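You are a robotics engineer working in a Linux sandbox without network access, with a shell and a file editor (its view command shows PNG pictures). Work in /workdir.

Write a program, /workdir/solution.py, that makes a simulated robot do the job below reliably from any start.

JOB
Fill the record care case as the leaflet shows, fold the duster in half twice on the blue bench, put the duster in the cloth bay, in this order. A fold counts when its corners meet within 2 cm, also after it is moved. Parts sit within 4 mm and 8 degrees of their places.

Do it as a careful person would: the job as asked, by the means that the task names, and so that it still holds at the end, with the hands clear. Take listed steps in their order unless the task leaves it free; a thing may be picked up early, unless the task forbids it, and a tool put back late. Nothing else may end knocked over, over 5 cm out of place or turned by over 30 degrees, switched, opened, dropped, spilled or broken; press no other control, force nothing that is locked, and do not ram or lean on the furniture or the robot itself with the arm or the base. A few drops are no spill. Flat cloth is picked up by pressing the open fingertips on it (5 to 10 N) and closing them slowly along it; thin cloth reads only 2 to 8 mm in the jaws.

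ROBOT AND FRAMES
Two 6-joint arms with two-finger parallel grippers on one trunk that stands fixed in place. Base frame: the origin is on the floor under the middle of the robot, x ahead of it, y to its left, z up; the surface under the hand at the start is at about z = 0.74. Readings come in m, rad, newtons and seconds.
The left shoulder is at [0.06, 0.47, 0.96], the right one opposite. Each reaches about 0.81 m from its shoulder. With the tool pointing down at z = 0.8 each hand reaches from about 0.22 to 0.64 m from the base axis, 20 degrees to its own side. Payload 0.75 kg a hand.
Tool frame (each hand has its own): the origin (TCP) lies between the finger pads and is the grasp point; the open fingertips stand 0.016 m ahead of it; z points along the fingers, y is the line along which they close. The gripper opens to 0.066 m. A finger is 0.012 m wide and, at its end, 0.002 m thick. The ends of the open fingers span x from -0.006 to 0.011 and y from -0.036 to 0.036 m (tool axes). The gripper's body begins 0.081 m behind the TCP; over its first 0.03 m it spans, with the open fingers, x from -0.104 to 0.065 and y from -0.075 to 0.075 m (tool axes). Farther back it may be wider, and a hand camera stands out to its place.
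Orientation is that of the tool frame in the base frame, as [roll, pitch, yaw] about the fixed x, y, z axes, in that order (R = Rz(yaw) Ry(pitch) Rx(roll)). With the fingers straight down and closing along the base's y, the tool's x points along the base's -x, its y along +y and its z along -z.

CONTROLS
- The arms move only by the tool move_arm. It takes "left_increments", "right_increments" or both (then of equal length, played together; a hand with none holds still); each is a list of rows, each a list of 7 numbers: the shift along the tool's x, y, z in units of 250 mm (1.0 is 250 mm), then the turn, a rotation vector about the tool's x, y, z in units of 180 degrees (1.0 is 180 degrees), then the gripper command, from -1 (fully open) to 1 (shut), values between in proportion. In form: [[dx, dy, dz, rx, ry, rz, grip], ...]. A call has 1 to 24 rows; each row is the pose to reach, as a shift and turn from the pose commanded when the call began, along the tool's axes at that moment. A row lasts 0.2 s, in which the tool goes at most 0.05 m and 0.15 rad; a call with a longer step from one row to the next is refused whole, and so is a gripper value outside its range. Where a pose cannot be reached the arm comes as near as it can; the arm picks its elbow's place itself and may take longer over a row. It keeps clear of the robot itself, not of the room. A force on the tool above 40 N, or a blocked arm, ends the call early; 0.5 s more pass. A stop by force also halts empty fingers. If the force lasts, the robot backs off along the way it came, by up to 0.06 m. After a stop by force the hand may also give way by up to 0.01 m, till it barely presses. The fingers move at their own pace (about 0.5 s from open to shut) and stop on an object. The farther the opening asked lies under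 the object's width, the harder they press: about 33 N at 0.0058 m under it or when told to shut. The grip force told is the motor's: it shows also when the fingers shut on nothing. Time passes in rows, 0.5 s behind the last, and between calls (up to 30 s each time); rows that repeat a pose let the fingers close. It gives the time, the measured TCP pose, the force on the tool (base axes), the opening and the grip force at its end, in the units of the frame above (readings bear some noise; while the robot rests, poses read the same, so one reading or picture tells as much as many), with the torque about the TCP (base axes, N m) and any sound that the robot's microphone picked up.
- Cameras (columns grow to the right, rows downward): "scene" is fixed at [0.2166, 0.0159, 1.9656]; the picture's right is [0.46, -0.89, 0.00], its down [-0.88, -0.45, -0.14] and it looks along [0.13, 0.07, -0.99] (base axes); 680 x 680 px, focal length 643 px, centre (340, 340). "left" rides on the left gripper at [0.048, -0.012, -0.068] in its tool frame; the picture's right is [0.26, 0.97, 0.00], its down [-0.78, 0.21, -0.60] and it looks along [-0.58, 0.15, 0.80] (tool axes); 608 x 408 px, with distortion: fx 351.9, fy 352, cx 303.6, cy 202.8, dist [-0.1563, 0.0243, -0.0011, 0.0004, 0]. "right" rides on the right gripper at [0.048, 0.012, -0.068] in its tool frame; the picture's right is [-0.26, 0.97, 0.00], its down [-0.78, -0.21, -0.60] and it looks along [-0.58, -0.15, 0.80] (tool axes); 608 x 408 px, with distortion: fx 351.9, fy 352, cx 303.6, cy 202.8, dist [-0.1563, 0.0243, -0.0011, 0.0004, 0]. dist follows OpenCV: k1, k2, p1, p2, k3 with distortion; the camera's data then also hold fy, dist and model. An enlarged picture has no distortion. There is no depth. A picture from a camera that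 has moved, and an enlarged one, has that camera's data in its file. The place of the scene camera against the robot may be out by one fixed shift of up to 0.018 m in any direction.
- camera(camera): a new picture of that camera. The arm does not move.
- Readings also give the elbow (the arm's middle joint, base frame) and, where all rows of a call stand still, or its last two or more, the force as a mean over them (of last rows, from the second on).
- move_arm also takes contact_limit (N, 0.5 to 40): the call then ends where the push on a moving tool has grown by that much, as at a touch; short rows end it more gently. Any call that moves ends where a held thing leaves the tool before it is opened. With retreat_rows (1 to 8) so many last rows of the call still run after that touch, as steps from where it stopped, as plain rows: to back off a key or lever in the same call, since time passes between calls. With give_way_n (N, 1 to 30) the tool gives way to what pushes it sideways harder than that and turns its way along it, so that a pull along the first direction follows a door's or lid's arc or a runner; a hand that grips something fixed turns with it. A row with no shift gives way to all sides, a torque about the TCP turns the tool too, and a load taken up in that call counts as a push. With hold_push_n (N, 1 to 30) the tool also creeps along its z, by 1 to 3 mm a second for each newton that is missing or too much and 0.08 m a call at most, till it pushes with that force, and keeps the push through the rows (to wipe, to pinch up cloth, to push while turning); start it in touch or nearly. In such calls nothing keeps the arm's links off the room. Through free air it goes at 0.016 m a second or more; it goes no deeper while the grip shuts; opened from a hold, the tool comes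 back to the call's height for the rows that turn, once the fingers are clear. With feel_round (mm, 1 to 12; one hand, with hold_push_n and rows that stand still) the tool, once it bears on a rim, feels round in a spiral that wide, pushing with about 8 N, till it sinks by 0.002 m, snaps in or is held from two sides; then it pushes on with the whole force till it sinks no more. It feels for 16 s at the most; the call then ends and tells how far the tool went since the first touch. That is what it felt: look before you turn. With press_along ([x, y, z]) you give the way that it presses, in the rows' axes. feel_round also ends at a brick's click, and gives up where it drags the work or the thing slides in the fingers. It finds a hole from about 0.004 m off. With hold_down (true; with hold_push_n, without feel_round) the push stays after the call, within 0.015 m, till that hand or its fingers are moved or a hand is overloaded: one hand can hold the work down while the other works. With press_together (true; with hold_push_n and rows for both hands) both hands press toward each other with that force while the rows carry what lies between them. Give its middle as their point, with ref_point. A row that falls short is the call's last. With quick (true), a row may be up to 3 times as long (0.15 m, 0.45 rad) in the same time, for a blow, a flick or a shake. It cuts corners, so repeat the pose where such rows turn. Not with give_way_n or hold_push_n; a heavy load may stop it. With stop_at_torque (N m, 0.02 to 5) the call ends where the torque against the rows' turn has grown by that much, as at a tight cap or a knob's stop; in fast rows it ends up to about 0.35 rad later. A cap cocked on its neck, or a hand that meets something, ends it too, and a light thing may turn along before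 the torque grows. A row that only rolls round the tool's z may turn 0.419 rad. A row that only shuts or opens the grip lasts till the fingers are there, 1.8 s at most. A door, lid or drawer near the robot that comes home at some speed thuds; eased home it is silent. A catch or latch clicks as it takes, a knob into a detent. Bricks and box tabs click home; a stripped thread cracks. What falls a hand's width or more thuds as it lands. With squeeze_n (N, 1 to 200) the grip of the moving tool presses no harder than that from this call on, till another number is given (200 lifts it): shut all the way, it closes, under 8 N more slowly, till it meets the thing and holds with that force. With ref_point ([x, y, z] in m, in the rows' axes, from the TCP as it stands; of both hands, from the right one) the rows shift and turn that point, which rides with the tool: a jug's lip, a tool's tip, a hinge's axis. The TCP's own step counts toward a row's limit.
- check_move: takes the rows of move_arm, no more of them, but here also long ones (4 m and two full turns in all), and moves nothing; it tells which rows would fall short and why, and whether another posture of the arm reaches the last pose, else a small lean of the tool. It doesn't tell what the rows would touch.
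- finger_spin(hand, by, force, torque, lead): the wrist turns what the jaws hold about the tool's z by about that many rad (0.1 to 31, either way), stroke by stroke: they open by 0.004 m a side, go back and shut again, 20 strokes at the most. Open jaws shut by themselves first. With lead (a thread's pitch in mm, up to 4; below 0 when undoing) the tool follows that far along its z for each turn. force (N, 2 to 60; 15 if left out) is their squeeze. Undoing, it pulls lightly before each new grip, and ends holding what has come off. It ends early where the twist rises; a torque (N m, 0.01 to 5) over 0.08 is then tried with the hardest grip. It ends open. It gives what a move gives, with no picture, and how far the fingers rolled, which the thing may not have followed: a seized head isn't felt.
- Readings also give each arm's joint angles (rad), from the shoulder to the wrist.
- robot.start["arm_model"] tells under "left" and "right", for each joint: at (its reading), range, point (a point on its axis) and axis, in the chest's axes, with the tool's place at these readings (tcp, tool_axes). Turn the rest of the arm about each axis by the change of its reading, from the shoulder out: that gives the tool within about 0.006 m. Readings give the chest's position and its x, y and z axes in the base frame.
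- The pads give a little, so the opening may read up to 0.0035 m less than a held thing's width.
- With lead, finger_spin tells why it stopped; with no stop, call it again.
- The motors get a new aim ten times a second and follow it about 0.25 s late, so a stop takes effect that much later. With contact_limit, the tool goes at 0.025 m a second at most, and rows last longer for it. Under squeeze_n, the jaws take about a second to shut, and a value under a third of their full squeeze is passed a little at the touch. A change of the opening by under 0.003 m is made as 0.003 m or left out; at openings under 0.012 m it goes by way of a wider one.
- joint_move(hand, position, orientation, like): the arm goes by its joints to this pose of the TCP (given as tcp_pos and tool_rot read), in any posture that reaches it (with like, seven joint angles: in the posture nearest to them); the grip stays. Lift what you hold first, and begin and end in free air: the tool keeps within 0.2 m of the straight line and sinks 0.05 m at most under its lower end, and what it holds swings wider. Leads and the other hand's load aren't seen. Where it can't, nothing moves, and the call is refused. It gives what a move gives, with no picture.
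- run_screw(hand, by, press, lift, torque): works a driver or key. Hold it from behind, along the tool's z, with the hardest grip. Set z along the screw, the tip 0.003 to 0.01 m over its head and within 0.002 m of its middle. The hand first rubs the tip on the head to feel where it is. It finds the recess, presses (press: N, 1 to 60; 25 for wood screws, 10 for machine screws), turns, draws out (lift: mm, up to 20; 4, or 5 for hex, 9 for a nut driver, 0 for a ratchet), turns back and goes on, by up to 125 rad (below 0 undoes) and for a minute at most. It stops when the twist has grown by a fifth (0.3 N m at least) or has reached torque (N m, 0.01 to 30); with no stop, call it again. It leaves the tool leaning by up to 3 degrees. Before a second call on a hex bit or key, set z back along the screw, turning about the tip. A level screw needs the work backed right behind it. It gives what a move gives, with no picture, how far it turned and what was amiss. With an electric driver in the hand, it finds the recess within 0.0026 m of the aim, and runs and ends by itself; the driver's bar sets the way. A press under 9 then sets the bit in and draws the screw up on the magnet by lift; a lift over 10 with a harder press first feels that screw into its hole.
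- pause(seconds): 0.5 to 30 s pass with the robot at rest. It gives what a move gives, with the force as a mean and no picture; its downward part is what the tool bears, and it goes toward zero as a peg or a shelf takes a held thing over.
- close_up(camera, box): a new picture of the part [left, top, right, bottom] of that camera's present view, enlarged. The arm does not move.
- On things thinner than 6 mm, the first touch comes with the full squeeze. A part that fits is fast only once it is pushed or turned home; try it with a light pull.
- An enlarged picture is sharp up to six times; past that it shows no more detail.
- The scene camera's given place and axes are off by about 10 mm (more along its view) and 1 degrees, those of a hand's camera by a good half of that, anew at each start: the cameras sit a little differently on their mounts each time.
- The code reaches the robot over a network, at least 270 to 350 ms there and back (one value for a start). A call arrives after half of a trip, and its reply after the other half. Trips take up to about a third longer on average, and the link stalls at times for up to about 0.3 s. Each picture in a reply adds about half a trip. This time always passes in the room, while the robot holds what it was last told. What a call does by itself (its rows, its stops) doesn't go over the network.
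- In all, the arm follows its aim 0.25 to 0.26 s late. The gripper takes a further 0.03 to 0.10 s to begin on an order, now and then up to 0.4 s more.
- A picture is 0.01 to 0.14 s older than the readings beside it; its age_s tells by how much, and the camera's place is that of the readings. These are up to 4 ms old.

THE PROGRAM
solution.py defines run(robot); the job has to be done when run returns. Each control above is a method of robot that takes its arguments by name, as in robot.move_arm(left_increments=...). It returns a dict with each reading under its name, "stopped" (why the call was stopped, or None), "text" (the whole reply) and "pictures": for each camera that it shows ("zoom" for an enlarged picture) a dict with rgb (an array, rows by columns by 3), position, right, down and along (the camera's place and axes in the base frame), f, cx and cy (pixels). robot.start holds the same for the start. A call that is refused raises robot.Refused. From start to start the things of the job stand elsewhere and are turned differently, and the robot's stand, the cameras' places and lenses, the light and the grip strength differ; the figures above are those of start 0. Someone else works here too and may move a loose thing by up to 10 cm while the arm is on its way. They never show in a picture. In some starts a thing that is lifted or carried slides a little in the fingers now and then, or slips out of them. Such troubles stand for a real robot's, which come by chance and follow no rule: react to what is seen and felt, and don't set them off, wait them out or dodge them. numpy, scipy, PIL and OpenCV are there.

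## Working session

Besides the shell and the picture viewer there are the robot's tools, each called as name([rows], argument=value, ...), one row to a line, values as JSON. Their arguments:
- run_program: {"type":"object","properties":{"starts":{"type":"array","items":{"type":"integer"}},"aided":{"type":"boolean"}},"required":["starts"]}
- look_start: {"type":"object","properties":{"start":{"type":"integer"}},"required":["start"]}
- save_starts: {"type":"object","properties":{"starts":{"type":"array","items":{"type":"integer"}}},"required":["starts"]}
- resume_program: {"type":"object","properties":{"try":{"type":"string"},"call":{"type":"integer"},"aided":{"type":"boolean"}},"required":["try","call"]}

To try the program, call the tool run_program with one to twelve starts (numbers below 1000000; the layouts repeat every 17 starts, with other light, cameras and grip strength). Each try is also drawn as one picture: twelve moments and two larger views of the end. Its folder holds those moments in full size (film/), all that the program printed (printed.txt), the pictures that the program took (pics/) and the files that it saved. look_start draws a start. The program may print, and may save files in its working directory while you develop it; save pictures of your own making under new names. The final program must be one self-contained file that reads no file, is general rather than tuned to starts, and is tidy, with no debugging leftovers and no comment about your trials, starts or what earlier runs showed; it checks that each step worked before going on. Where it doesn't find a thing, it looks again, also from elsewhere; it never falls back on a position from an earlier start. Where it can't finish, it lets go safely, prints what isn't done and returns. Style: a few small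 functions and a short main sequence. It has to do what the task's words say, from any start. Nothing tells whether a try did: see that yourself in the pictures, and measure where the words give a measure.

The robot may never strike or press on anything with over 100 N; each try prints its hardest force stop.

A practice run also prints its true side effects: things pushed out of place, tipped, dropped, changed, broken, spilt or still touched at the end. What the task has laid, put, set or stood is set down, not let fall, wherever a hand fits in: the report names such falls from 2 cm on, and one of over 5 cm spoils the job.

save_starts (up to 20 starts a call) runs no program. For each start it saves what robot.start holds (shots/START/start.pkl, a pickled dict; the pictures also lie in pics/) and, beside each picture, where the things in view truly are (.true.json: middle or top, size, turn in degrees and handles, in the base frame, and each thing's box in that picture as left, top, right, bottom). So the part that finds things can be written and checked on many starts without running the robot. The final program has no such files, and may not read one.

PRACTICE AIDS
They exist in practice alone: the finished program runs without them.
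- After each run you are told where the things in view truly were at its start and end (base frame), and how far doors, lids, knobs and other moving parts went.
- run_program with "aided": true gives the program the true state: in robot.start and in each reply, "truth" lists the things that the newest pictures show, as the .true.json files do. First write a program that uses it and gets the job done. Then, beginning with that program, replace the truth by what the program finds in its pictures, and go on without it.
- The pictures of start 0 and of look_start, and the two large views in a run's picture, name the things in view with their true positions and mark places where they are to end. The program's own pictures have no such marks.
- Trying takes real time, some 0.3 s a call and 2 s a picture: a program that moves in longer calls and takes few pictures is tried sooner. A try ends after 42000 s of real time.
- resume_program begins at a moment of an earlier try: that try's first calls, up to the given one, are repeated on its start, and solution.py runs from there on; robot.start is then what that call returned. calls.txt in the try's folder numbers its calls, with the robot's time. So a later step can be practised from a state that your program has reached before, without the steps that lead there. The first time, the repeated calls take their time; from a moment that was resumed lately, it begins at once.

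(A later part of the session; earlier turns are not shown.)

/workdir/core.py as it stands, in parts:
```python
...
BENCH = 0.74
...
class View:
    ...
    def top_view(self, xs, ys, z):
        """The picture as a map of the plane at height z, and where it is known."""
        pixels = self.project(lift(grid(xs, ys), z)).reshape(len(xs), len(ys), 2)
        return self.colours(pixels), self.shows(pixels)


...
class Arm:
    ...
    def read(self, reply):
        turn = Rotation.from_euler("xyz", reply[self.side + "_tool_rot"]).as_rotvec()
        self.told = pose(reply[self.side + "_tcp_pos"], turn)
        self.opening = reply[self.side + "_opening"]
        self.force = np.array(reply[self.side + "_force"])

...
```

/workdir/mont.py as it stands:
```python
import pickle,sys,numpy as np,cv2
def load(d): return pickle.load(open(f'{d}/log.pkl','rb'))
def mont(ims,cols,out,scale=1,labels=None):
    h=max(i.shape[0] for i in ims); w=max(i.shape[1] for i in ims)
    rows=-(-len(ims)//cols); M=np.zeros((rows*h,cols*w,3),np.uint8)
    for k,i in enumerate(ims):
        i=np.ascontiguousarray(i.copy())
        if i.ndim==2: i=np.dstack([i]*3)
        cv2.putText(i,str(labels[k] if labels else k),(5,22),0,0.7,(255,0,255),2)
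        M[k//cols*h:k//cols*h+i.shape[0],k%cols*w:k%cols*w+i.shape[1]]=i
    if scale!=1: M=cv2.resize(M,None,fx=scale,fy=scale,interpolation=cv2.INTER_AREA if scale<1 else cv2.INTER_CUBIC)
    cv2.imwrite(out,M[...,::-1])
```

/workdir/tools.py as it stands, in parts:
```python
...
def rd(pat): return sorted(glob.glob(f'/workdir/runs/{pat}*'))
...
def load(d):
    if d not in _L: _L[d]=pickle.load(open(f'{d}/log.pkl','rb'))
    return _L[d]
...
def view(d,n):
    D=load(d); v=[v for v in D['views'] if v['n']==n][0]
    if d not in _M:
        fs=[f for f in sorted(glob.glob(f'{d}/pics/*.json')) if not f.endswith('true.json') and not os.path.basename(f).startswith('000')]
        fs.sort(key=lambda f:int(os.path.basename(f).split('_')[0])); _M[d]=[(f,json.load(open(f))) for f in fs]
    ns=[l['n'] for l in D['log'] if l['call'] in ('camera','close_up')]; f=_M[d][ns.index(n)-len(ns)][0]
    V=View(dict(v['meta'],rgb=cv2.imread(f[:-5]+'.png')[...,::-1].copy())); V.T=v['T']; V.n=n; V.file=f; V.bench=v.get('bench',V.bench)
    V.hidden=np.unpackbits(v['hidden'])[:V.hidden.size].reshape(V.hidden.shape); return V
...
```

View /workdir/v/a.png

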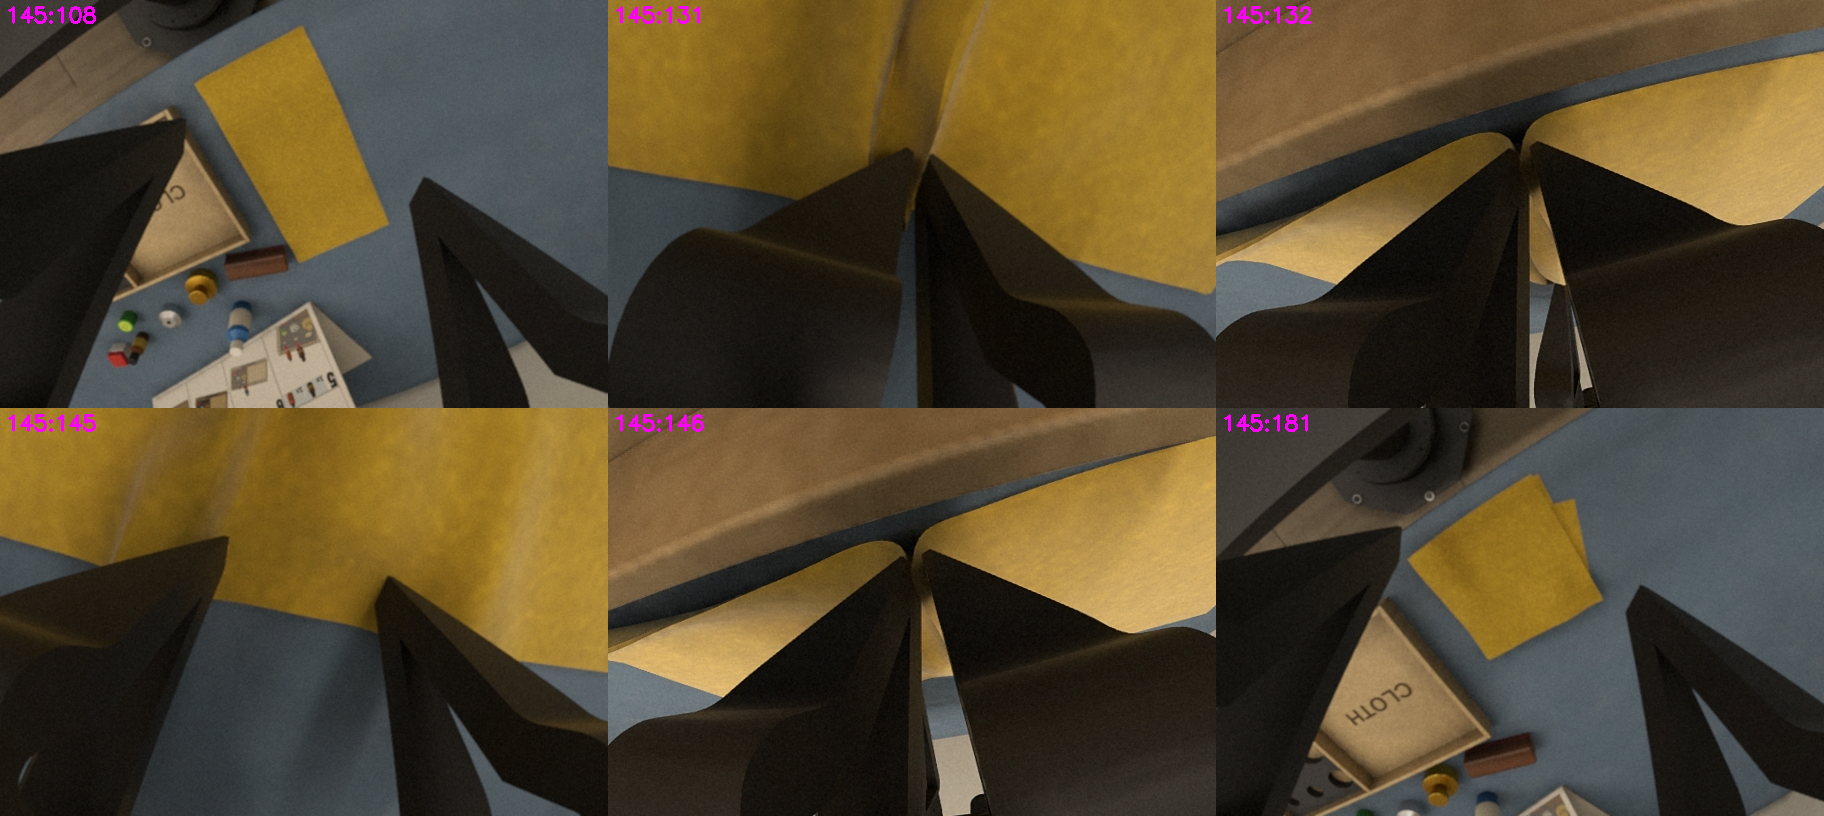

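```bash
cd /workdir; diff bak/src_142/60_cloth.py src/60_cloth.py; for r in 143 144; do for d in runs/${r}_*; do echo -n "$(basename $d) "; grep -E "TRUE END|\] tip|pinched \[\('r', [0-9.]+\)\]" $d/notes.txt | sed -E 's/^\[[0-9 ]+\] //; s/  +/ /g' | tr '\n' ' ' | cut -c1-190; echo; done; done | grep -v '^$'
```

```text
7d6
< QUARTER_TURN = np.pi / 2
230c229,230
< FIRST_FOLD = [
---
> Fold = namedtuple("Fold", "inset nearer leans opening push route")
> FIRST_FOLD = Fold(inset=0.01, nearer=0, leans=(0.45, 0), opening=0.04, push=14, route=[
233,234c233,234
<     (0.037, 0.098, 0.06, 0.09, 0.1, 0.1), (0.04, 0.069, 0.025, 0.05, 0.1, 0.1), (0.04, 0.049, 0.004, 0.02, 0.1, 0.1)]
< SECOND_FOLD = [
---
>     (0.037, 0.098, 0.06, 0.09, 0.1, 0.1), (0.04, 0.069, 0.025, 0.05, 0.1, 0.1), (0.04, 0.049, 0.004, 0.02, 0.1, 0.1)])
> SECOND_FOLD = Fold(inset=0.0155, nearer=0.003, leans=(0.5, -0.25), opening=0.045, push=27, route=[
236c236
<     (0.02, 0.061, 0.012, QUARTER_TURN, 0.5, 0.3), (0.15, 0.061, 0.005, QUARTER_TURN, 0.5, 0.3)]
---
>     (0.02, 0.061, 0.012, QUARTER_TURN, 0.5, 0.3), (0.15, 0.061, 0.005, QUARTER_TURN, 0.5, 0.3)])
264c264
< def fold(scene, left, right, corners, route, leans, nearer, opening, push):
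---
> def fold(scene, left, right, corners, way):
266,269c266,268
<     touches, seen = {left: edge_touch(corners, 2, 0.012)}, see_duster(scene, right)
<     for inset in np.arange(0.01, 0.023, 0.002):
<         touches[right] = edge_touch(seen, 0, inset) + (-nearer, 0, 0, 0, leans[0], 0)
<         if hand_room(scene, reaching(right, touches[right], True), opening, None) > 0.001:
---
>     for inset in np.arange(way.inset, 0.024, 0.002):
>         touch = edge_touch(corners, 0, inset) + (-way.nearer, 0, 0, 0, way.leans[0], 0)
>         if hand_room(scene, reaching(right, touch, True), way.opening, None) > 0.001:
271,272c270,271
<     touches = {right: touches[right], left: np.r_[touches[left][:3], touches[right][3], leans[1], 0]}
<     pinch(scene, touches, opening, push)
---
>     touches = {right: touch, left: np.r_[edge_touch(corners, 2, 0.012)[:3], touch[3], way.leans[1], 0]}
>     pinch(scene, touches, way.opening, way.push)
278,279c277,278
<     route = [touch_at(folding_frame(scene, left, right), *touch) for touch in route]
<     carry({right: route, left: [touch + (width * np.cos(touch[3]), width * np.sin(touch[3]), 0, 0, leans[1] - touch[4], 0) for touch in route]})
---
>     route = [touch_at(folding_frame(scene, left, right), *touch) for touch in way.route]
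>     carry({right: route, left: [touch + (width * np.cos(touch[3]), width * np.sin(touch[3]), 0, 0, way.leans[1] - touch[4], 0) for touch in route]})
288c287
<         lengths = spans(corners).mean(1)
---
>         lengths = spans(corners).max(1)
296c295
<                 fold(scene, left, right, corners, SECOND_FOLD, (0.5, -0.25), 0.0025, 0.045, 27)
---
>                 fold(scene, left, right, corners, SECOND_FOLD)
300c299
<                 fold(scene, left, right, corners, FIRST_FOLD, (0.45, 0), 0, 0.04, 14)
---
>                 fold(scene, left, right, corners, FIRST_FOLD)
143_start104 tip [-14,6,0] pinched [('r', 2.6)] TRUE END [[93,122,7],[80,129,10],[80,132,9],[92,122,7]] d [15 17 1 3 14 16] top 0.767 
143_start105 tip [-11,-1,0] pinched [('r', 2.6)] TRUE END [[96,133,7],[63,161,9],[63,164,8],[63,164,7]] d [43 45 45 3 4 1] top 0.763 
143_start106 tip [-13,7,0] pinched [('r', 1.6)] TRUE END [[64,157,7],[59,159,10],[59,160,8],[63,160,7]] d [6 6 3 2 5 4] top 0.763 
143_start107 tip [-15,7,0] pinched [('r', 2.5)] TRUE END [[87,120,7],[84,122,9],[85,121,8],[85,121,7]] d [4 2 2 2 2 1] top 0.765 
143_start108 tip [-13,4,0] pinched [('r', 2.3)] TRUE END [[61,148,7],[60,147,9],[62,149,8],[60,149,7]] d [2 2 1 3 3 2] top 0.767 
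143_start109 tip [-13,6,0] pinched [('r', 1.5)] TRUE END [[63,163,7],[60,160,10],[62,166,8],[62,164,7]] d [5 3 1 7 5 2] top 0.767 
143_start110 tip [-12,-4,0] pinched [('r', 2.7)] TRUE END [[93,132,7],[91,135,9],[93,135,8],[89,137,7]] d [4 3 6 2 3 5] top 0.76 
143_start111 tip [-8,-1,0] pinched [('r', 2.3)] TRUE END [[84,143,7],[80,144,9],[81,146,8],[83,144,7]] d [5 4 1 2 4 3] top 0.757 
143_start112 tip [-7,0,0] pinched [('r', 2.2)] TRUE END [[89,125,7],[86,129,9],[87,129,8],[85,130,7]] d [5 5 6 1 2 2] top 0.766 
143_start113 tip [-15,8,0] pinched [('r', 1.6)] TRUE END [[56,159,7],[59,157,10],[61,163,9],[63,161,7]] d [5 7 7 6 6 3] top 0.771 
143_start114 tip [-10,1,0] pinched [('r', 2.7)] TRUE END [[58,167,7],[54,168,9],[56,169,8],[53,168,7]] d [5 3 5 2 2 3] top 0.769 
143_start115 tip [-10,0,0] pinched [('r', 2.2)] TRUE END [[84,138,7],[85,138,10],[86,140,9],[86,139,8]] d [3 3 2 2 2 1] top 0.758 
144_start116 tip [-8,2,0] pinched [('r', 2.5)] TRUE END [[91,132,7],[87,134,10],[88,135,9],[91,132,8]] d [5 5 1 2 5 4] top 0.759 
144_start117 tip [-12,10,0] pinched [('r', 1.9)] TRUE END [[34,179,24],[22,175,26],[20,179,29],[29,179,31]] d [13 15 9 5 9 9] top 0.771 
144_start118 tip [-5,1,0] pinched [('r', 2.5)] TRUE END [[90,128,7],[86,133,9],[88,133,8],[88,132,7]] d [7 5 4 2 3 1] top 0.761 
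144_start119 
144_start120 
144_start121 tip [-8,8,0] pinched [('r', 1.6)] TRUE END [[45,177,7],[44,164,9],[37,178,9],[44,179,9]] d [13 8 3 16 15 7] top 0.775 
144_start122 tip [-13,6,0] pinched [('r', 1.9)] TRUE END [[30,179,23],[22,176,27],[21,179,29],[29,179,28]] d [ 9 11 5 4 8 8] top 0.779 
144_start123 tip [-11,8,0] pinched [('r', 2.1)] TRUE END [[33,179,16],[26,175,23],[26,179,26],[28,179,24]] d [11 12 9 5 5 3] top 0.783 
144_start124 
144_start125 tip [-8,0,0] pinched [('r', 3.8)] TRUE END [[88,144,7],[85,145,10],[86,147,8],[86,145,7]] d [4 4 2 3 3 2] top 0.76 
144_start126 
144_start127 tip [-7,0,0] pinched [('r', 1.7)] TRUE END [[48,178,7],[42,177,18],[42,179,18],[49,179,15]] d [13 13 8 2 8 8] top 0.765 
```

```bash
cd /workdir; cat > endp.py <<'E'
# endp.py cols RUN... : the hand camera's last view of the bay as a map
import sys,re
from tools import *
ims=[];lab=[]
for d in sum([rd(p) for p in sys.argv[2:]],[]):
    t=open(d+'/notes.txt').read(); m=re.findall(r"\[(\d+) \d+\] IN_BAY",t)
    if not m: continue
    D=load(d); n=max(v['n'] for v in D['views'] if v['n']<int(m[-1]) and v['meta']['f']<400); v=view(d,n); c=D['keep']['case']
    im,_=v.top_view(c[0,3]+np.arange(0.13,-0.13,-0.0008),c[1,3]+np.arange(0.22,-0.04,-0.0008),BENCH+0.012)
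    ims.append(im.clip(0,255).astype(np.uint8)); lab.append(d.split('/')[-1].replace('start',''))
mont(ims,int(sys.argv[1]),'v/a.png',labels=lab,scale=1)
E
python3 endp.py 5 143 144
```

```text
(no output)
```

View /workdir/v/a.png

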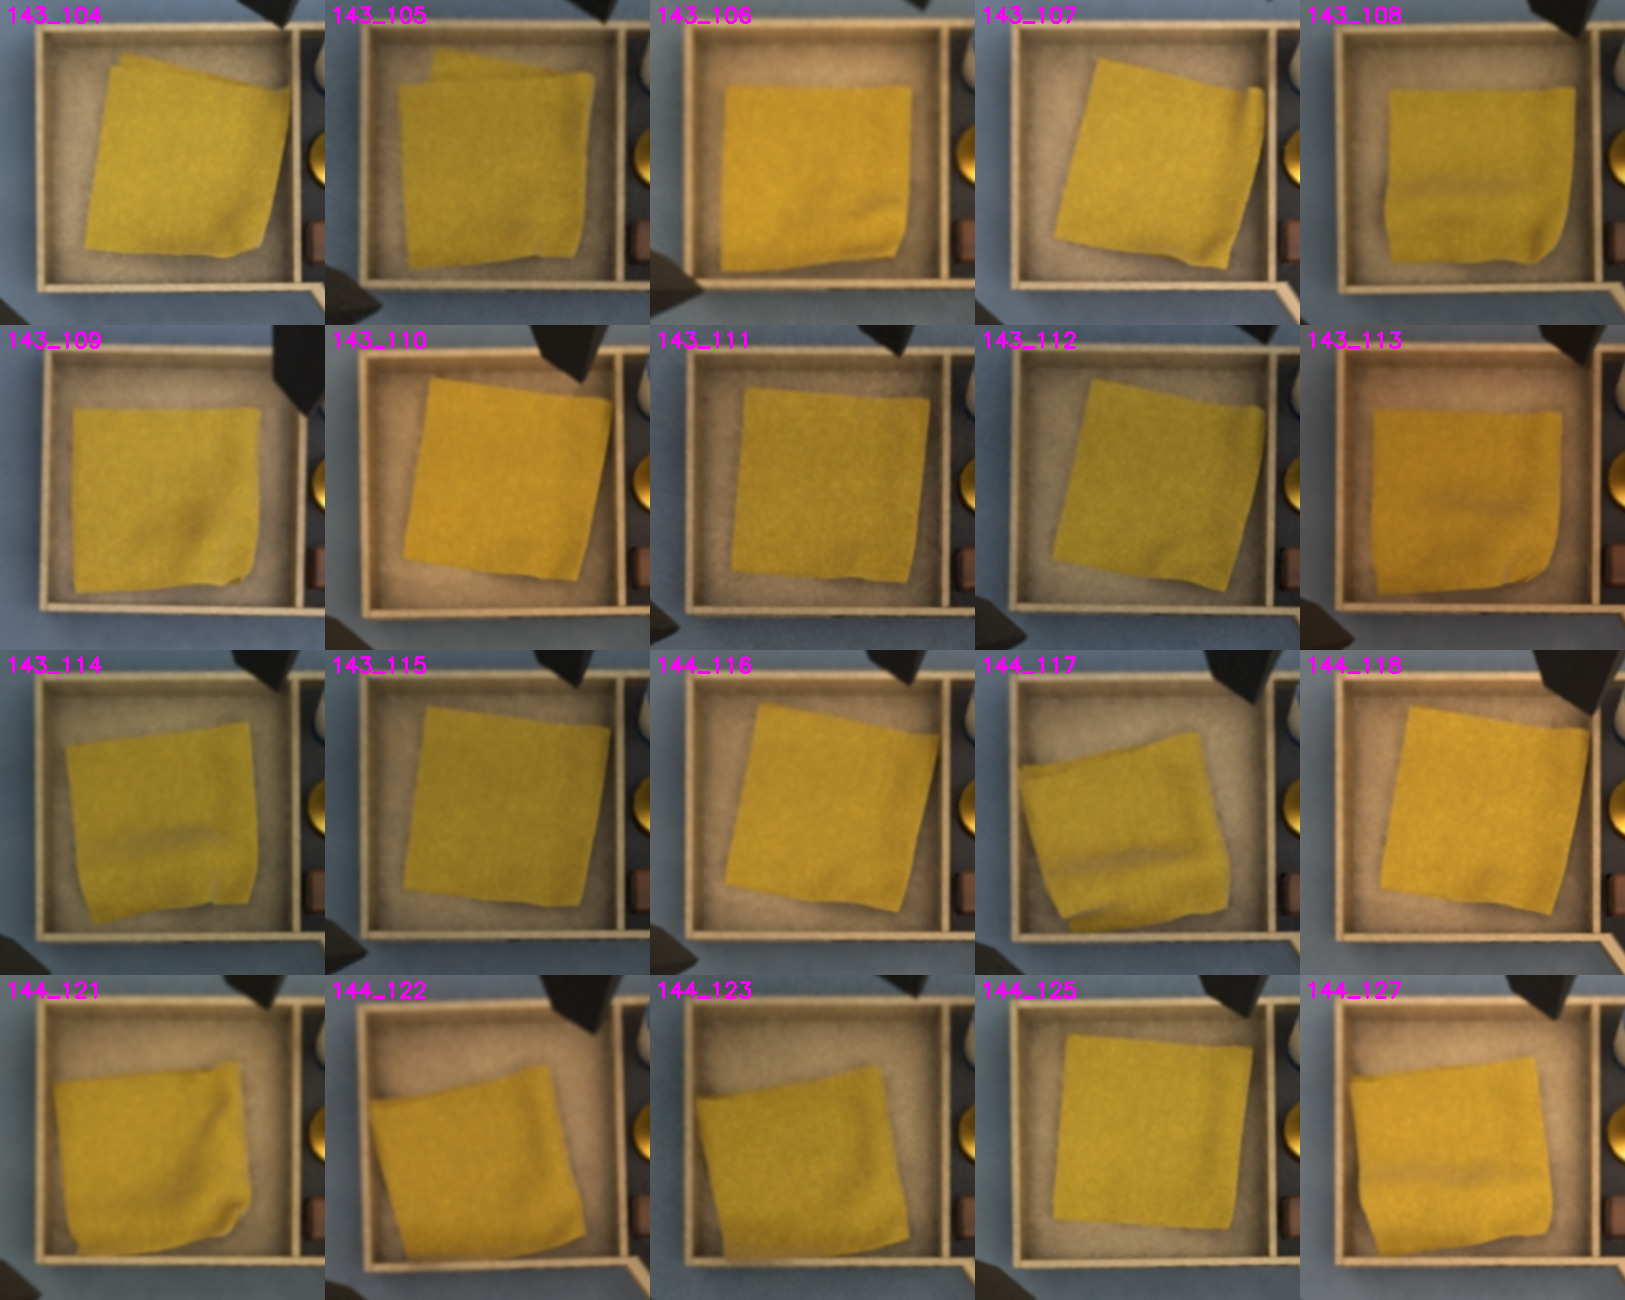

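```bash
cd /workdir; cat ed.py e41.py; cat tr.py | head -70; cat src/50_pack.py
```

```text
def sub(f,a,b):
    f='src/'+f if f[0].isdigit() else f
    s=open(f).read(); assert s.count(a)==1,(f,a,s.count(a)); open(f,'w').write(s.replace(a,b))
def between(f,a,b,new):
    f='src/'+f if f[0].isdigit() else f
    s=open(f).read(); i=s.index(a); j=s.index(b,i) if b else len(s); open(f,'w').write(s[:i]+new+s[j:])
wrap('stow',lambda r,S,arms: note('DONE'))
run=harness(run)

# tracing wrappers
def short(p): return ''.join(w[0] for w in p.name.split())
def mm(v): return (np.asarray(v)*1000).round(1)
def wrap(name,after=None,before=None,owner=None):
    f=getattr(owner,name) if owner else globals()[name]
    def g(*a,**k):
        if before: before(*a,**k)
        r=f(*a,**k)
        if after: after(r,*a,**k)
        return r
    if owner: setattr(owner,name,g)
    else: globals()[name]=g
FITS=KEEP.setdefault('fits',[]); LAST={}
def terr(a,p,T):
    if not a.robot.last.get('truth'): return ''
    t=[t for t in a.robot.last['truth'] if t['name']==p.name]
    if not t: return 'nt'
    if 'W' not in LAST: LAST['W']=KEEP['case']@inv(flat(0.4,-0.355 if thing(a.robot,'blue bench')['top'][1]<0 else -0.155,BENCH))
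    c=apply(LAST['W'],t[0]['centre']); e=apply(T,p.middle)-c; y=yaw_tool(a); KEEP.setdefault('truth',[]).append((CLOCK[1],p.name,c,t[0],a.T)); return 'TRUE-ERR',mm(apply(flat(0,0,0,-y),e)).tolist()
def yaw_tool(a): u=np.cross(a.T[:3,1],(0,0,1)); return np.arctan2(u[1],u[0])
def tiltof(T): return np.degrees(np.arccos(np.clip(abs(T[2,2]),0,1))).round(1)
wrap('plan_move',lambda r,S,arms,p: note('PLAN',short(r.part),r.put.__name__,r.grasp.arm.side,'cost %.2f'%r.cost,'tilt',tiltof(r.grasp.T),'at',mm(S.places[r.part][:2,3]),'to',mm(r.goal[:3,3]),'q',np.degrees(r.grasp.arm.joints(r.goal@inv(r.grasp.held))).round()))
def _fp(r,v,p,T,*a,**k):
    LAST['m']=max(r[1],LAST.get('m',0)) if LAST.get('n')==v.n else r[1]; LAST['n']=v.n
wrap('fit_part',_fp)
wrap('see_part',lambda r,S,a,p,g: (FITS.append((LAST['n'],p.name,r)),note(' see_part',mm((r-g)[:3,3]),'m %.2f'%LAST['m'],*terr(a,p,r))))
wrap('see_held',lambda r,v,a,p,h: (FITS.append((v.n,p.name,a.T@r)),note(' held',mm((a.T@r-a.T@h)[:3,3]),'tilt',tiltof(a.T@r),'m %.2f'%LAST['m'],'open',a.opening,*terr(a,p,a.T@r),'prior',*terr(a,p,a.T@h)[1:])))
wrap('fit_case',lambda r,*a,**k: LAST.update(share=r[1]))
wrap('see_case',lambda r,S,v,g,pl: (FITS.append((v.n,'case',r)),note(' case',mm(apply(r,(0,-0.1,0))-apply(g,(0,-0.1,0))),'tilt',tiltof(r),'share %.2f'%LAST['share'])))
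wrap('move',lambda r,a,*g,**k: note('  move',mm((a.T-g[-1])[:3,3]),'z',mm(a.T[2,3]-BENCH),'F',a.force),owner=Arm)
wrap('stay',lambda r,a,g,**k: note('  jaws',mm(g[-1]),mm(a.opening)),owner=Arm)
def _sv(r,S,arms,lost=None):
    KEEP.setdefault('places',{})[[v.n for v in VIEWS if v.meta['f']>700][-1]]=(S.case,{p.name:T for p,T in S.places.items()})
    note('SURVEY',[(short(p),mm((inv(S.pocket(p))@S.places[p])[:2,3]).tolist()) for p in PARTS if support(S.case,S.places[p][:3,3])>BENCH],'case',mm(S.case[:2,3]),np.degrees(heading(S.case)).round(1))
wrap('survey',_sv)

wrap('withdraw',before=lambda S,arms,m,h: note('RETRY',short(m.part),repr(sys.exc_info()[1])[:110],'open',m.grasp.arm.opening,[f.name for f in traceback.extract_tb(sys.exc_info()[2])][1:4] if sys.exc_info()[2] else ''))
wrap('lower',lambda r,a,s,g,*k,**kw: note('  lower',mm(r),'z',mm(a.T[2,3]-BENCH),'F',a.force),owner=Arm)
wrap('sink',lambda r,*a: note('SINK',r))
def _ss(r,view,part,home):
    s=fit_part(view,part.sunk(),home,0.001,0.02,rise=0.0005); ps=[fit_part(view,part.sunk(),raised(home,z),0.002,0.1,rise=0.002) for z in (0.004,0.008,DEPTH)]; p=max(ps,key=lambda f:f[1])
    FITS.append((view.n,part.name,r)); KEEP.setdefault('seated',[]).append((view.n,part.name,home))
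    note('SEATED',short(part),r is home,'m %.2f'%s[1],mm((s[0]-home)[:3,3]),'perch %.2f'%p[1],mm((p[0]-home)[:3,3]),tiltof(p[0]))
wrap('see_seated',_ss)
def axis(T): return (np.degrees(np.arccos(T[2,2])).round().item(),np.degrees(bearing(T[:3,2])).round().item())
wrap('inspect',lambda r,S,arms,p: (FITS.append((LAST['n'],p.name,S.places[p])),note('INSPECT',short(p),mm(apply(S.places[p],p.middle)),axis(S.places[p]),'m %.2f'%LAST['m'],'was',mm(apply(LAST['was'],p.middle)),axis(LAST['was']),'true',S.robot.truth and mm(apply(room(S.robot,S),thing(S.robot,p.name)['centre'])))),before=lambda S,arms,p: LAST.update(was=S.places[p]))
def _gr(S,robot,arms):
    KEEP['case']=S.case; note('case',S.case[:3,3],heading(S.case))
    for a in arms: KEEP[a.side]=a.errors; KEEP[a.side+'_bench']=a.bench
wrap('get_ready',_gr)


# ---------------------------------------------------------------- packing the case

SLIDE = 0.02  # room under a carried part, as it may slide down in the fingers
TURNS = (0, 0.4, -0.4, 0.8, -0.8, 1.3)  # of the hand, to look from other sides


def travel(scene, arm, goal, part=None, held=None):
    """Go to a pose, up, across and down, no higher than it takes to pass over everything."""
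    points = hand_points(round(arm.grip if part is None else part.width, 3))
    if part is not None:
        points = np.vstack([points, apply(held, part.mesh[::2, ::3]).reshape(-1, 3)])
    start, pace, arm.trim = arm.T, 1 / (1 + 0.5 * arm.load), np.zeros(6)
    room = 0.012 if part is None else SLIDE
    for level in BENCH + np.arange(0.015, 0.25, 0.012):
        ends = [raised(T, max(level - apply(T, points)[:, 2].min(), 0)) for T in (start, goal)]
        path = sweep(*map(arm.joints, ends), pace)
        between = [arm.place(q) for q in np.linspace(arm.joints(ends[0]), path[-1], int(3 * len(path) * pace) + 2)]
        if all(scene.clearance(cloud, [part]) > room and cloud[:, 2].min() > BENCH + room for cloud in (apply(T, points) for T in between)):
            break
    arm.follow(arm.line(start, ends[0], 0.015 * pace) + path + arm.line(ends[1], goal, 0.015 * pace))


def persist(step, *arguments):
    """Do a step that can be taken up again from wherever an arm was stopped."""
    for _ in range(3):
        with suppress(Retry):
            return step(*arguments)
    raise Unfinished("an arm is held up")


def park(scene, arm):
    persist(travel, scene, arm, arm.parking())
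    arm.jump(arm.parking())


def look_at(scene, arm, point, distance, turn):
    """A view of a point between the open fingertips, from as nearly above as the hand gets; None if it cannot."""
    mount, arm.grip = MOUNTS[arm.side][:3, 3], OPEN
    for tilt in np.arange(-0.25, 0.9, 0.05):
        turned = tool((0, 0, 0), bearing(point - arm.foot[:3, 3]) + turn, tilt)
        T = pose(point - apply(turned, mount + distance * unit(PAD - mount))) @ turned
        if arm.reaches(T) and arm.joints(T)[2] > 0.7:
            persist(travel, scene, arm, T)
            return arm.look()
    return None


def inspect(scene, arms, part):
    """Look from close by how a part has come to rest, as the fixed camera cannot tell its height nor always its side."""
    guess = scene.places[part]
    middle = apply(guess, part.middle)
    arm, ray = min(arms, key=lambda arm: np.linalg.norm(arm.foot[:3, 3] - middle)), scene.whole.T[:3, 3] - middle
    if view := look_at(scene, arm, middle, 0.2, 0):
        rolls = QUARTER_TURN * np.array([(0, 0, 0), (1, 0, 0), (2, 0, 0), (3, 0, 0), (0, 1, 0), (0, 3, 0)])
        guesses = [pose(z * ray / ray[2]) @ guess @ about(part.middle, roll) for z in np.arange(-0.01, 0.035, 0.008) for roll in rolls]
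        fits = [fit_part(view, part, T, 0.006, 0.2, rise=0.005) for T in guesses]
        T, match = max(fits, key=lambda fit: fit[1])
        lowest = min(apply(T, part.mesh).reshape(-1, 3), key=lambda point: point[2])
        gap = lowest[2] - support(scene.case, lowest)
        if match > LIKELY:
            scene.places[part] = raised(T, -gap) if abs(gap) < 0.004 else T
        park(scene, arm)


def survey(scene, arms, lost=None):
    """Look where everything stands; what the fixed camera does not show is looked for with the hands' cameras."""
    middle = apply(scene.case, (0.15, 0, 0))
    view = scene.zoom(middle, 0.38)
    scene.find_case(view)
    scene.find_leaflet(view)
    scene.find_bare(view)
    missing = scene.find_parts(view, PARTS)
    for turn, arm in product(TURNS, arms):
        if missing and (view := look_at(scene, arm, middle, 0.42, turn)):
            missing = scene.find_parts(view, missing)
            park(scene, arm)
    if missing:
        raise Unfinished("the %s was not found" % missing[0].name)
    for part in PARTS:
        if scene.astray(part) or part is lost:
            inspect(scene, arms, part)


def see_part(scene, arm, part, guess):
    """The part on its surface as the hand camera sees it now."""
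    T, match = fit_part(scene.unblocked(arm.look(), part, guess), part, guess, 0.004, rise=0.001)
    if match < LIKELY or np.linalg.norm(T[:3, 3] - guess[:3, 3]) > 0.008:
        raise Retry("the %s is not where it was" % part.name)
    return T


def see_held(view, arm, part, held):
    """The part in the tool frame, also where it has clearly slid or pivoted in the fingers."""
    view, points = without(view, {}), apply(held, part.mesh).reshape(-1, 3)
    hide(view, apply(arm.T, points[np.abs(points[:, 1]) < part.width / 2 + 0.002]), 0)
    tilt = 0.06 if part.long else 0.015
    fits = [(0, *fit_part(view, part, arm.T @ held, 0.002, tilt, rise=0.001))]
    fits += [(0.15, *fit_part(view, part, raised(arm.T @ held, z), 0.0015, tilt, rise=0.003)) for z in np.arange(-0.02, 0.018, 0.004)]
    fits += [(0.3, *fit_part(view, part, arm.T @ about(PAD, (0, turn, 0)) @ held, 0.002, 0.06, rise=0.002)) for turn in (-0.4, -0.2, 0.2, 0.4)]
    _, T, match = max(fits, key=lambda fit: fit[2] - fit[0])
    if match < 0.5 or abs(arm.opening - part.width) > 0.005:
        raise Retry("the %s has slipped in the fingers" % part.name)
    return inv(arm.T) @ T


def see_case(scene, view, guess, places):
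    """The case as the hand camera sees it now, if enough of it shows beside these parts."""
    view = without(view, places)
    if len(edge_pixels(view, case_edges, guess)[0]) < 60:
        return guess
    case, share, _ = fit_case(view, guess, (0.003, 0.003, 0.002, 0.006, 0.006, 0.01), (12, 8, 5, 3, 2, 2))
    if share < 0.5:
        raise Retry("the case is not where it was")
    return case


def see_seated(view, part, home):
    """A part that was let go in its pocket: there, unless it clearly stands higher or askew."""
    settled = fit_part(view, part.sunk(), home, 0.002, 0.02, rise=0.0005)
    perches = [fit_part(view, part.sunk(), raised(home, z), 0.002, 0.1, rise=0.002) for z in (0.004, 0.008, DEPTH)]
    T, match = max(perches, key=lambda fit: fit[1])
    return T if match > settled[1] + 0.15 and (T[2, 3] > home[2, 3] + 0.0035 or T[2, 2] < UPRIGHT) else home


def take(scene, part, grasp):
    """Shut the jaws on a part, looking at it again on the way."""
    arm, place = grasp.arm, scene.places[part]
    relative, arm.grip = inv(place) @ grasp.T, grasp.opening
    rise = apply(place, part.mesh)[..., 2].max() + 0.012 - apply(grasp.T, hand_points(OPEN))[:, 2].min()
    backs = [pose(rise * (np.array([0, 0, 1]) - share * np.r_[grasp.T[:2, 2], 0])) for share in (1, 0.5, 0)]
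    back = max(backs, key=lambda back: min(hand_room(scene, blend(np.eye(4), back, k) @ grasp.T, grasp.opening, part) for k in (0.3, 0.6, 1)).clip(max=0.007))
    travel(scene, arm, back @ grasp.T)
    seen = see_part(scene, arm, part, place)
    T = raised(seen, place[2, 3] - seen[2, 3]) @ relative
    arm.settle(back @ T, blend(np.eye(4), back, 0.7) @ T, 0.002)
    arm.settle(blend(np.eye(4), back, 0.7) @ T, T, 0.0018)
    arm.stay([part.width + 0.004, 0, 0, 0])
    if abs(arm.opening - part.width) > 0.005:
        raise Retry("the jaws missed the %s" % part.name)
    arm.load = part.load
    return inv(arm.T) @ T @ grasp.held


def let_go(scene, arm, part):
    arm.load = 0.0
    arm.follow([arm.q])
    arm.stay([part.width + 2 * EASE] * 3)
    arm.move(raised(arm.T, 0.035), step=0.008)


def set_down(scene, arm, part, held, goal):
    """Stand the held part on the bench or in the bay."""
    travel(scene, arm, raised(goal, SLIDE) @ inv(held), part, held)
    T = goal @ inv(see_held(arm.look(), arm, part, held))
    arm.lower(raised(T, 0.012), raised(T, -0.001))
    scene.places[part] = goal
    let_go(scene, arm, part)


def drag(scene, arm, part, held, goal):
    """Slide the held part over the bench."""
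    arm.load = part.load / 2
    try:
        arm.move(pose(np.r_[(goal - arm.T @ held)[:2, 3], 0]) @ arm.T, step=0.004)
    finally:
        scene.places[part] = arm.T @ held
    let_go(scene, arm, part)


def nearest_turn(part, goal, T):
    """The goal, turned about its axis as much like T as the part's shape allows."""
    turn, step = heading(inv(goal) @ T), 2 * np.pi / part.symmetry
    return goal @ flat(0, 0, 0, turn if part.round else step * np.round(turn / step))


def shifted(T, ahead, aside, up):
    """The tool pose T shifted on the level, across and along its closing line, and up."""
    left = unit(T[:3, 1] * (1, 1, 0))
    return pose(ahead * np.cross(left, (0, 0, 1)) + aside * left + (0, 0, up)) @ T


def sink(arm, T, bottom):
    """Lower a part into its pocket, from where T has it on the floor; tells whether it went in.

    One that catches with its edge tips in; it is then pushed on toward its lower end.
    """
    if arm.lower(raised(T, DEPTH + 0.01), raised(T, DEPTH - 0.0055))[2] > 0.003:
        return False
    return any(arm.lower(shifted(T, ahead, 0, DEPTH - 0.0055 + abs(ahead)), shifted(T, ahead / 2, 0, bottom))[2] < 0.0035
               for ahead in (0, 0.0025, -0.0025))


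def insert(scene, arm, part, held, goal):
    """Bring the held part over its pocket by what the hand camera sees, and feel round till it goes in."""
    case, local = scene.case, inv(scene.case) @ goal
    others = {other: inv(case) @ T for other, T in scene.places.items() if other is not part}
    travel(scene, arm, raised(goal, DEPTH + SLIDE) @ inv(held), part, held)
    for ahead, aside in np.array([(3, 0), (11, 0), (-6, 0), (3, 9), (3, -9), (3, 0), (19, 0), (-14, 0)]) / 10000:
        view = arm.look()
        held = see_held(view, arm, part, held)
        case = see_case(scene, view, case, {**{other: case @ T for other, T in others.items()}, part: arm.T @ held})
        T = shifted(nearest_turn(part, case @ local, arm.T @ held) @ inv(held), ahead, aside, 0)
        bottom = max(FOAM + 0.0005 - apply(inv(case) @ T, hand_points(round(part.width, 3)))[:, 2].min(), -0.001)
        if bottom > DEPTH / 2 or hand_room(scene, T, part.width, part) < -0.002:
            raise Retry("the %s cannot go in as it is held" % part.name)
        arm.settle(raised(T, DEPTH + 0.015), raised(T, DEPTH + 0.004), 0.0006)
        if sink(arm, T, bottom):
            scene.places[part] = goal
            let_go(scene, arm, part)
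            view = arm.look()
            case = see_case(scene, view, case, {other: case @ T for other, T in {**others, part: local}.items()})
            scene.places[part] = scene.case @ inv(case) @ see_seated(view, part, case @ local)
            return
        arm.move(raised(T, DEPTH + 0.012), step=0.004)
    raise Retry("the %s does not go in" % part.name)


def withdraw(scene, arms, move, held):
    """After a step has failed: set down a part that is still held, by feel as it may have slid, and let go."""
    arm, part = move.grasp.arm, move.part
    if held is not None and arm.grip == 0 and arm.opening > 0.005:
        T = scene.places[part] @ inv(held)
        if np.linalg.norm((arm.T - T)[:2, 3]) > 0.008:
            goal = best_move(scene, part, [move.grasp], resting_places(scene, arms, part), np.inf, set_down).goal
            T = T if goal is None else goal @ inv(held)
            travel(scene, arm, raised(T, 2 * SLIDE), part, inv(T) @ raised(T @ held, -SLIDE))
        for height in np.arange(0, arm.T[2, 3] - T[2, 3], 0.008)[::-1]:
            if arm.lower(arm.T, raised(T, height))[2] > 0.005:
                break
        scene.places[part] = T @ held
    let_go(scene, arm, part)


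def pack(scene, arms):
    """Put the parts in their pockets, in the order of the leaflet."""
    lost = None
    for _ in range(40):
        survey(scene, arms, lost)
        waiting = [part for part in PARTS if not scene.seated(part)]
        if not waiting:
            return
        move, held, lost = plan_move(scene, arms, waiting[0]), None, None
        try:
            held = take(scene, move.part, move.grasp)
            move.put(scene, move.grasp.arm, move.part, held, move.goal)
        except Retry:
            scene.failed.append(move.grasp.T)
            persist(withdraw, scene, arms, move, held)
            lost = None if held is None else move.part
        park(scene, move.grasp.arm)
    raise Unfinished("the %s is not in its pocket" % waiting[0].name)
```

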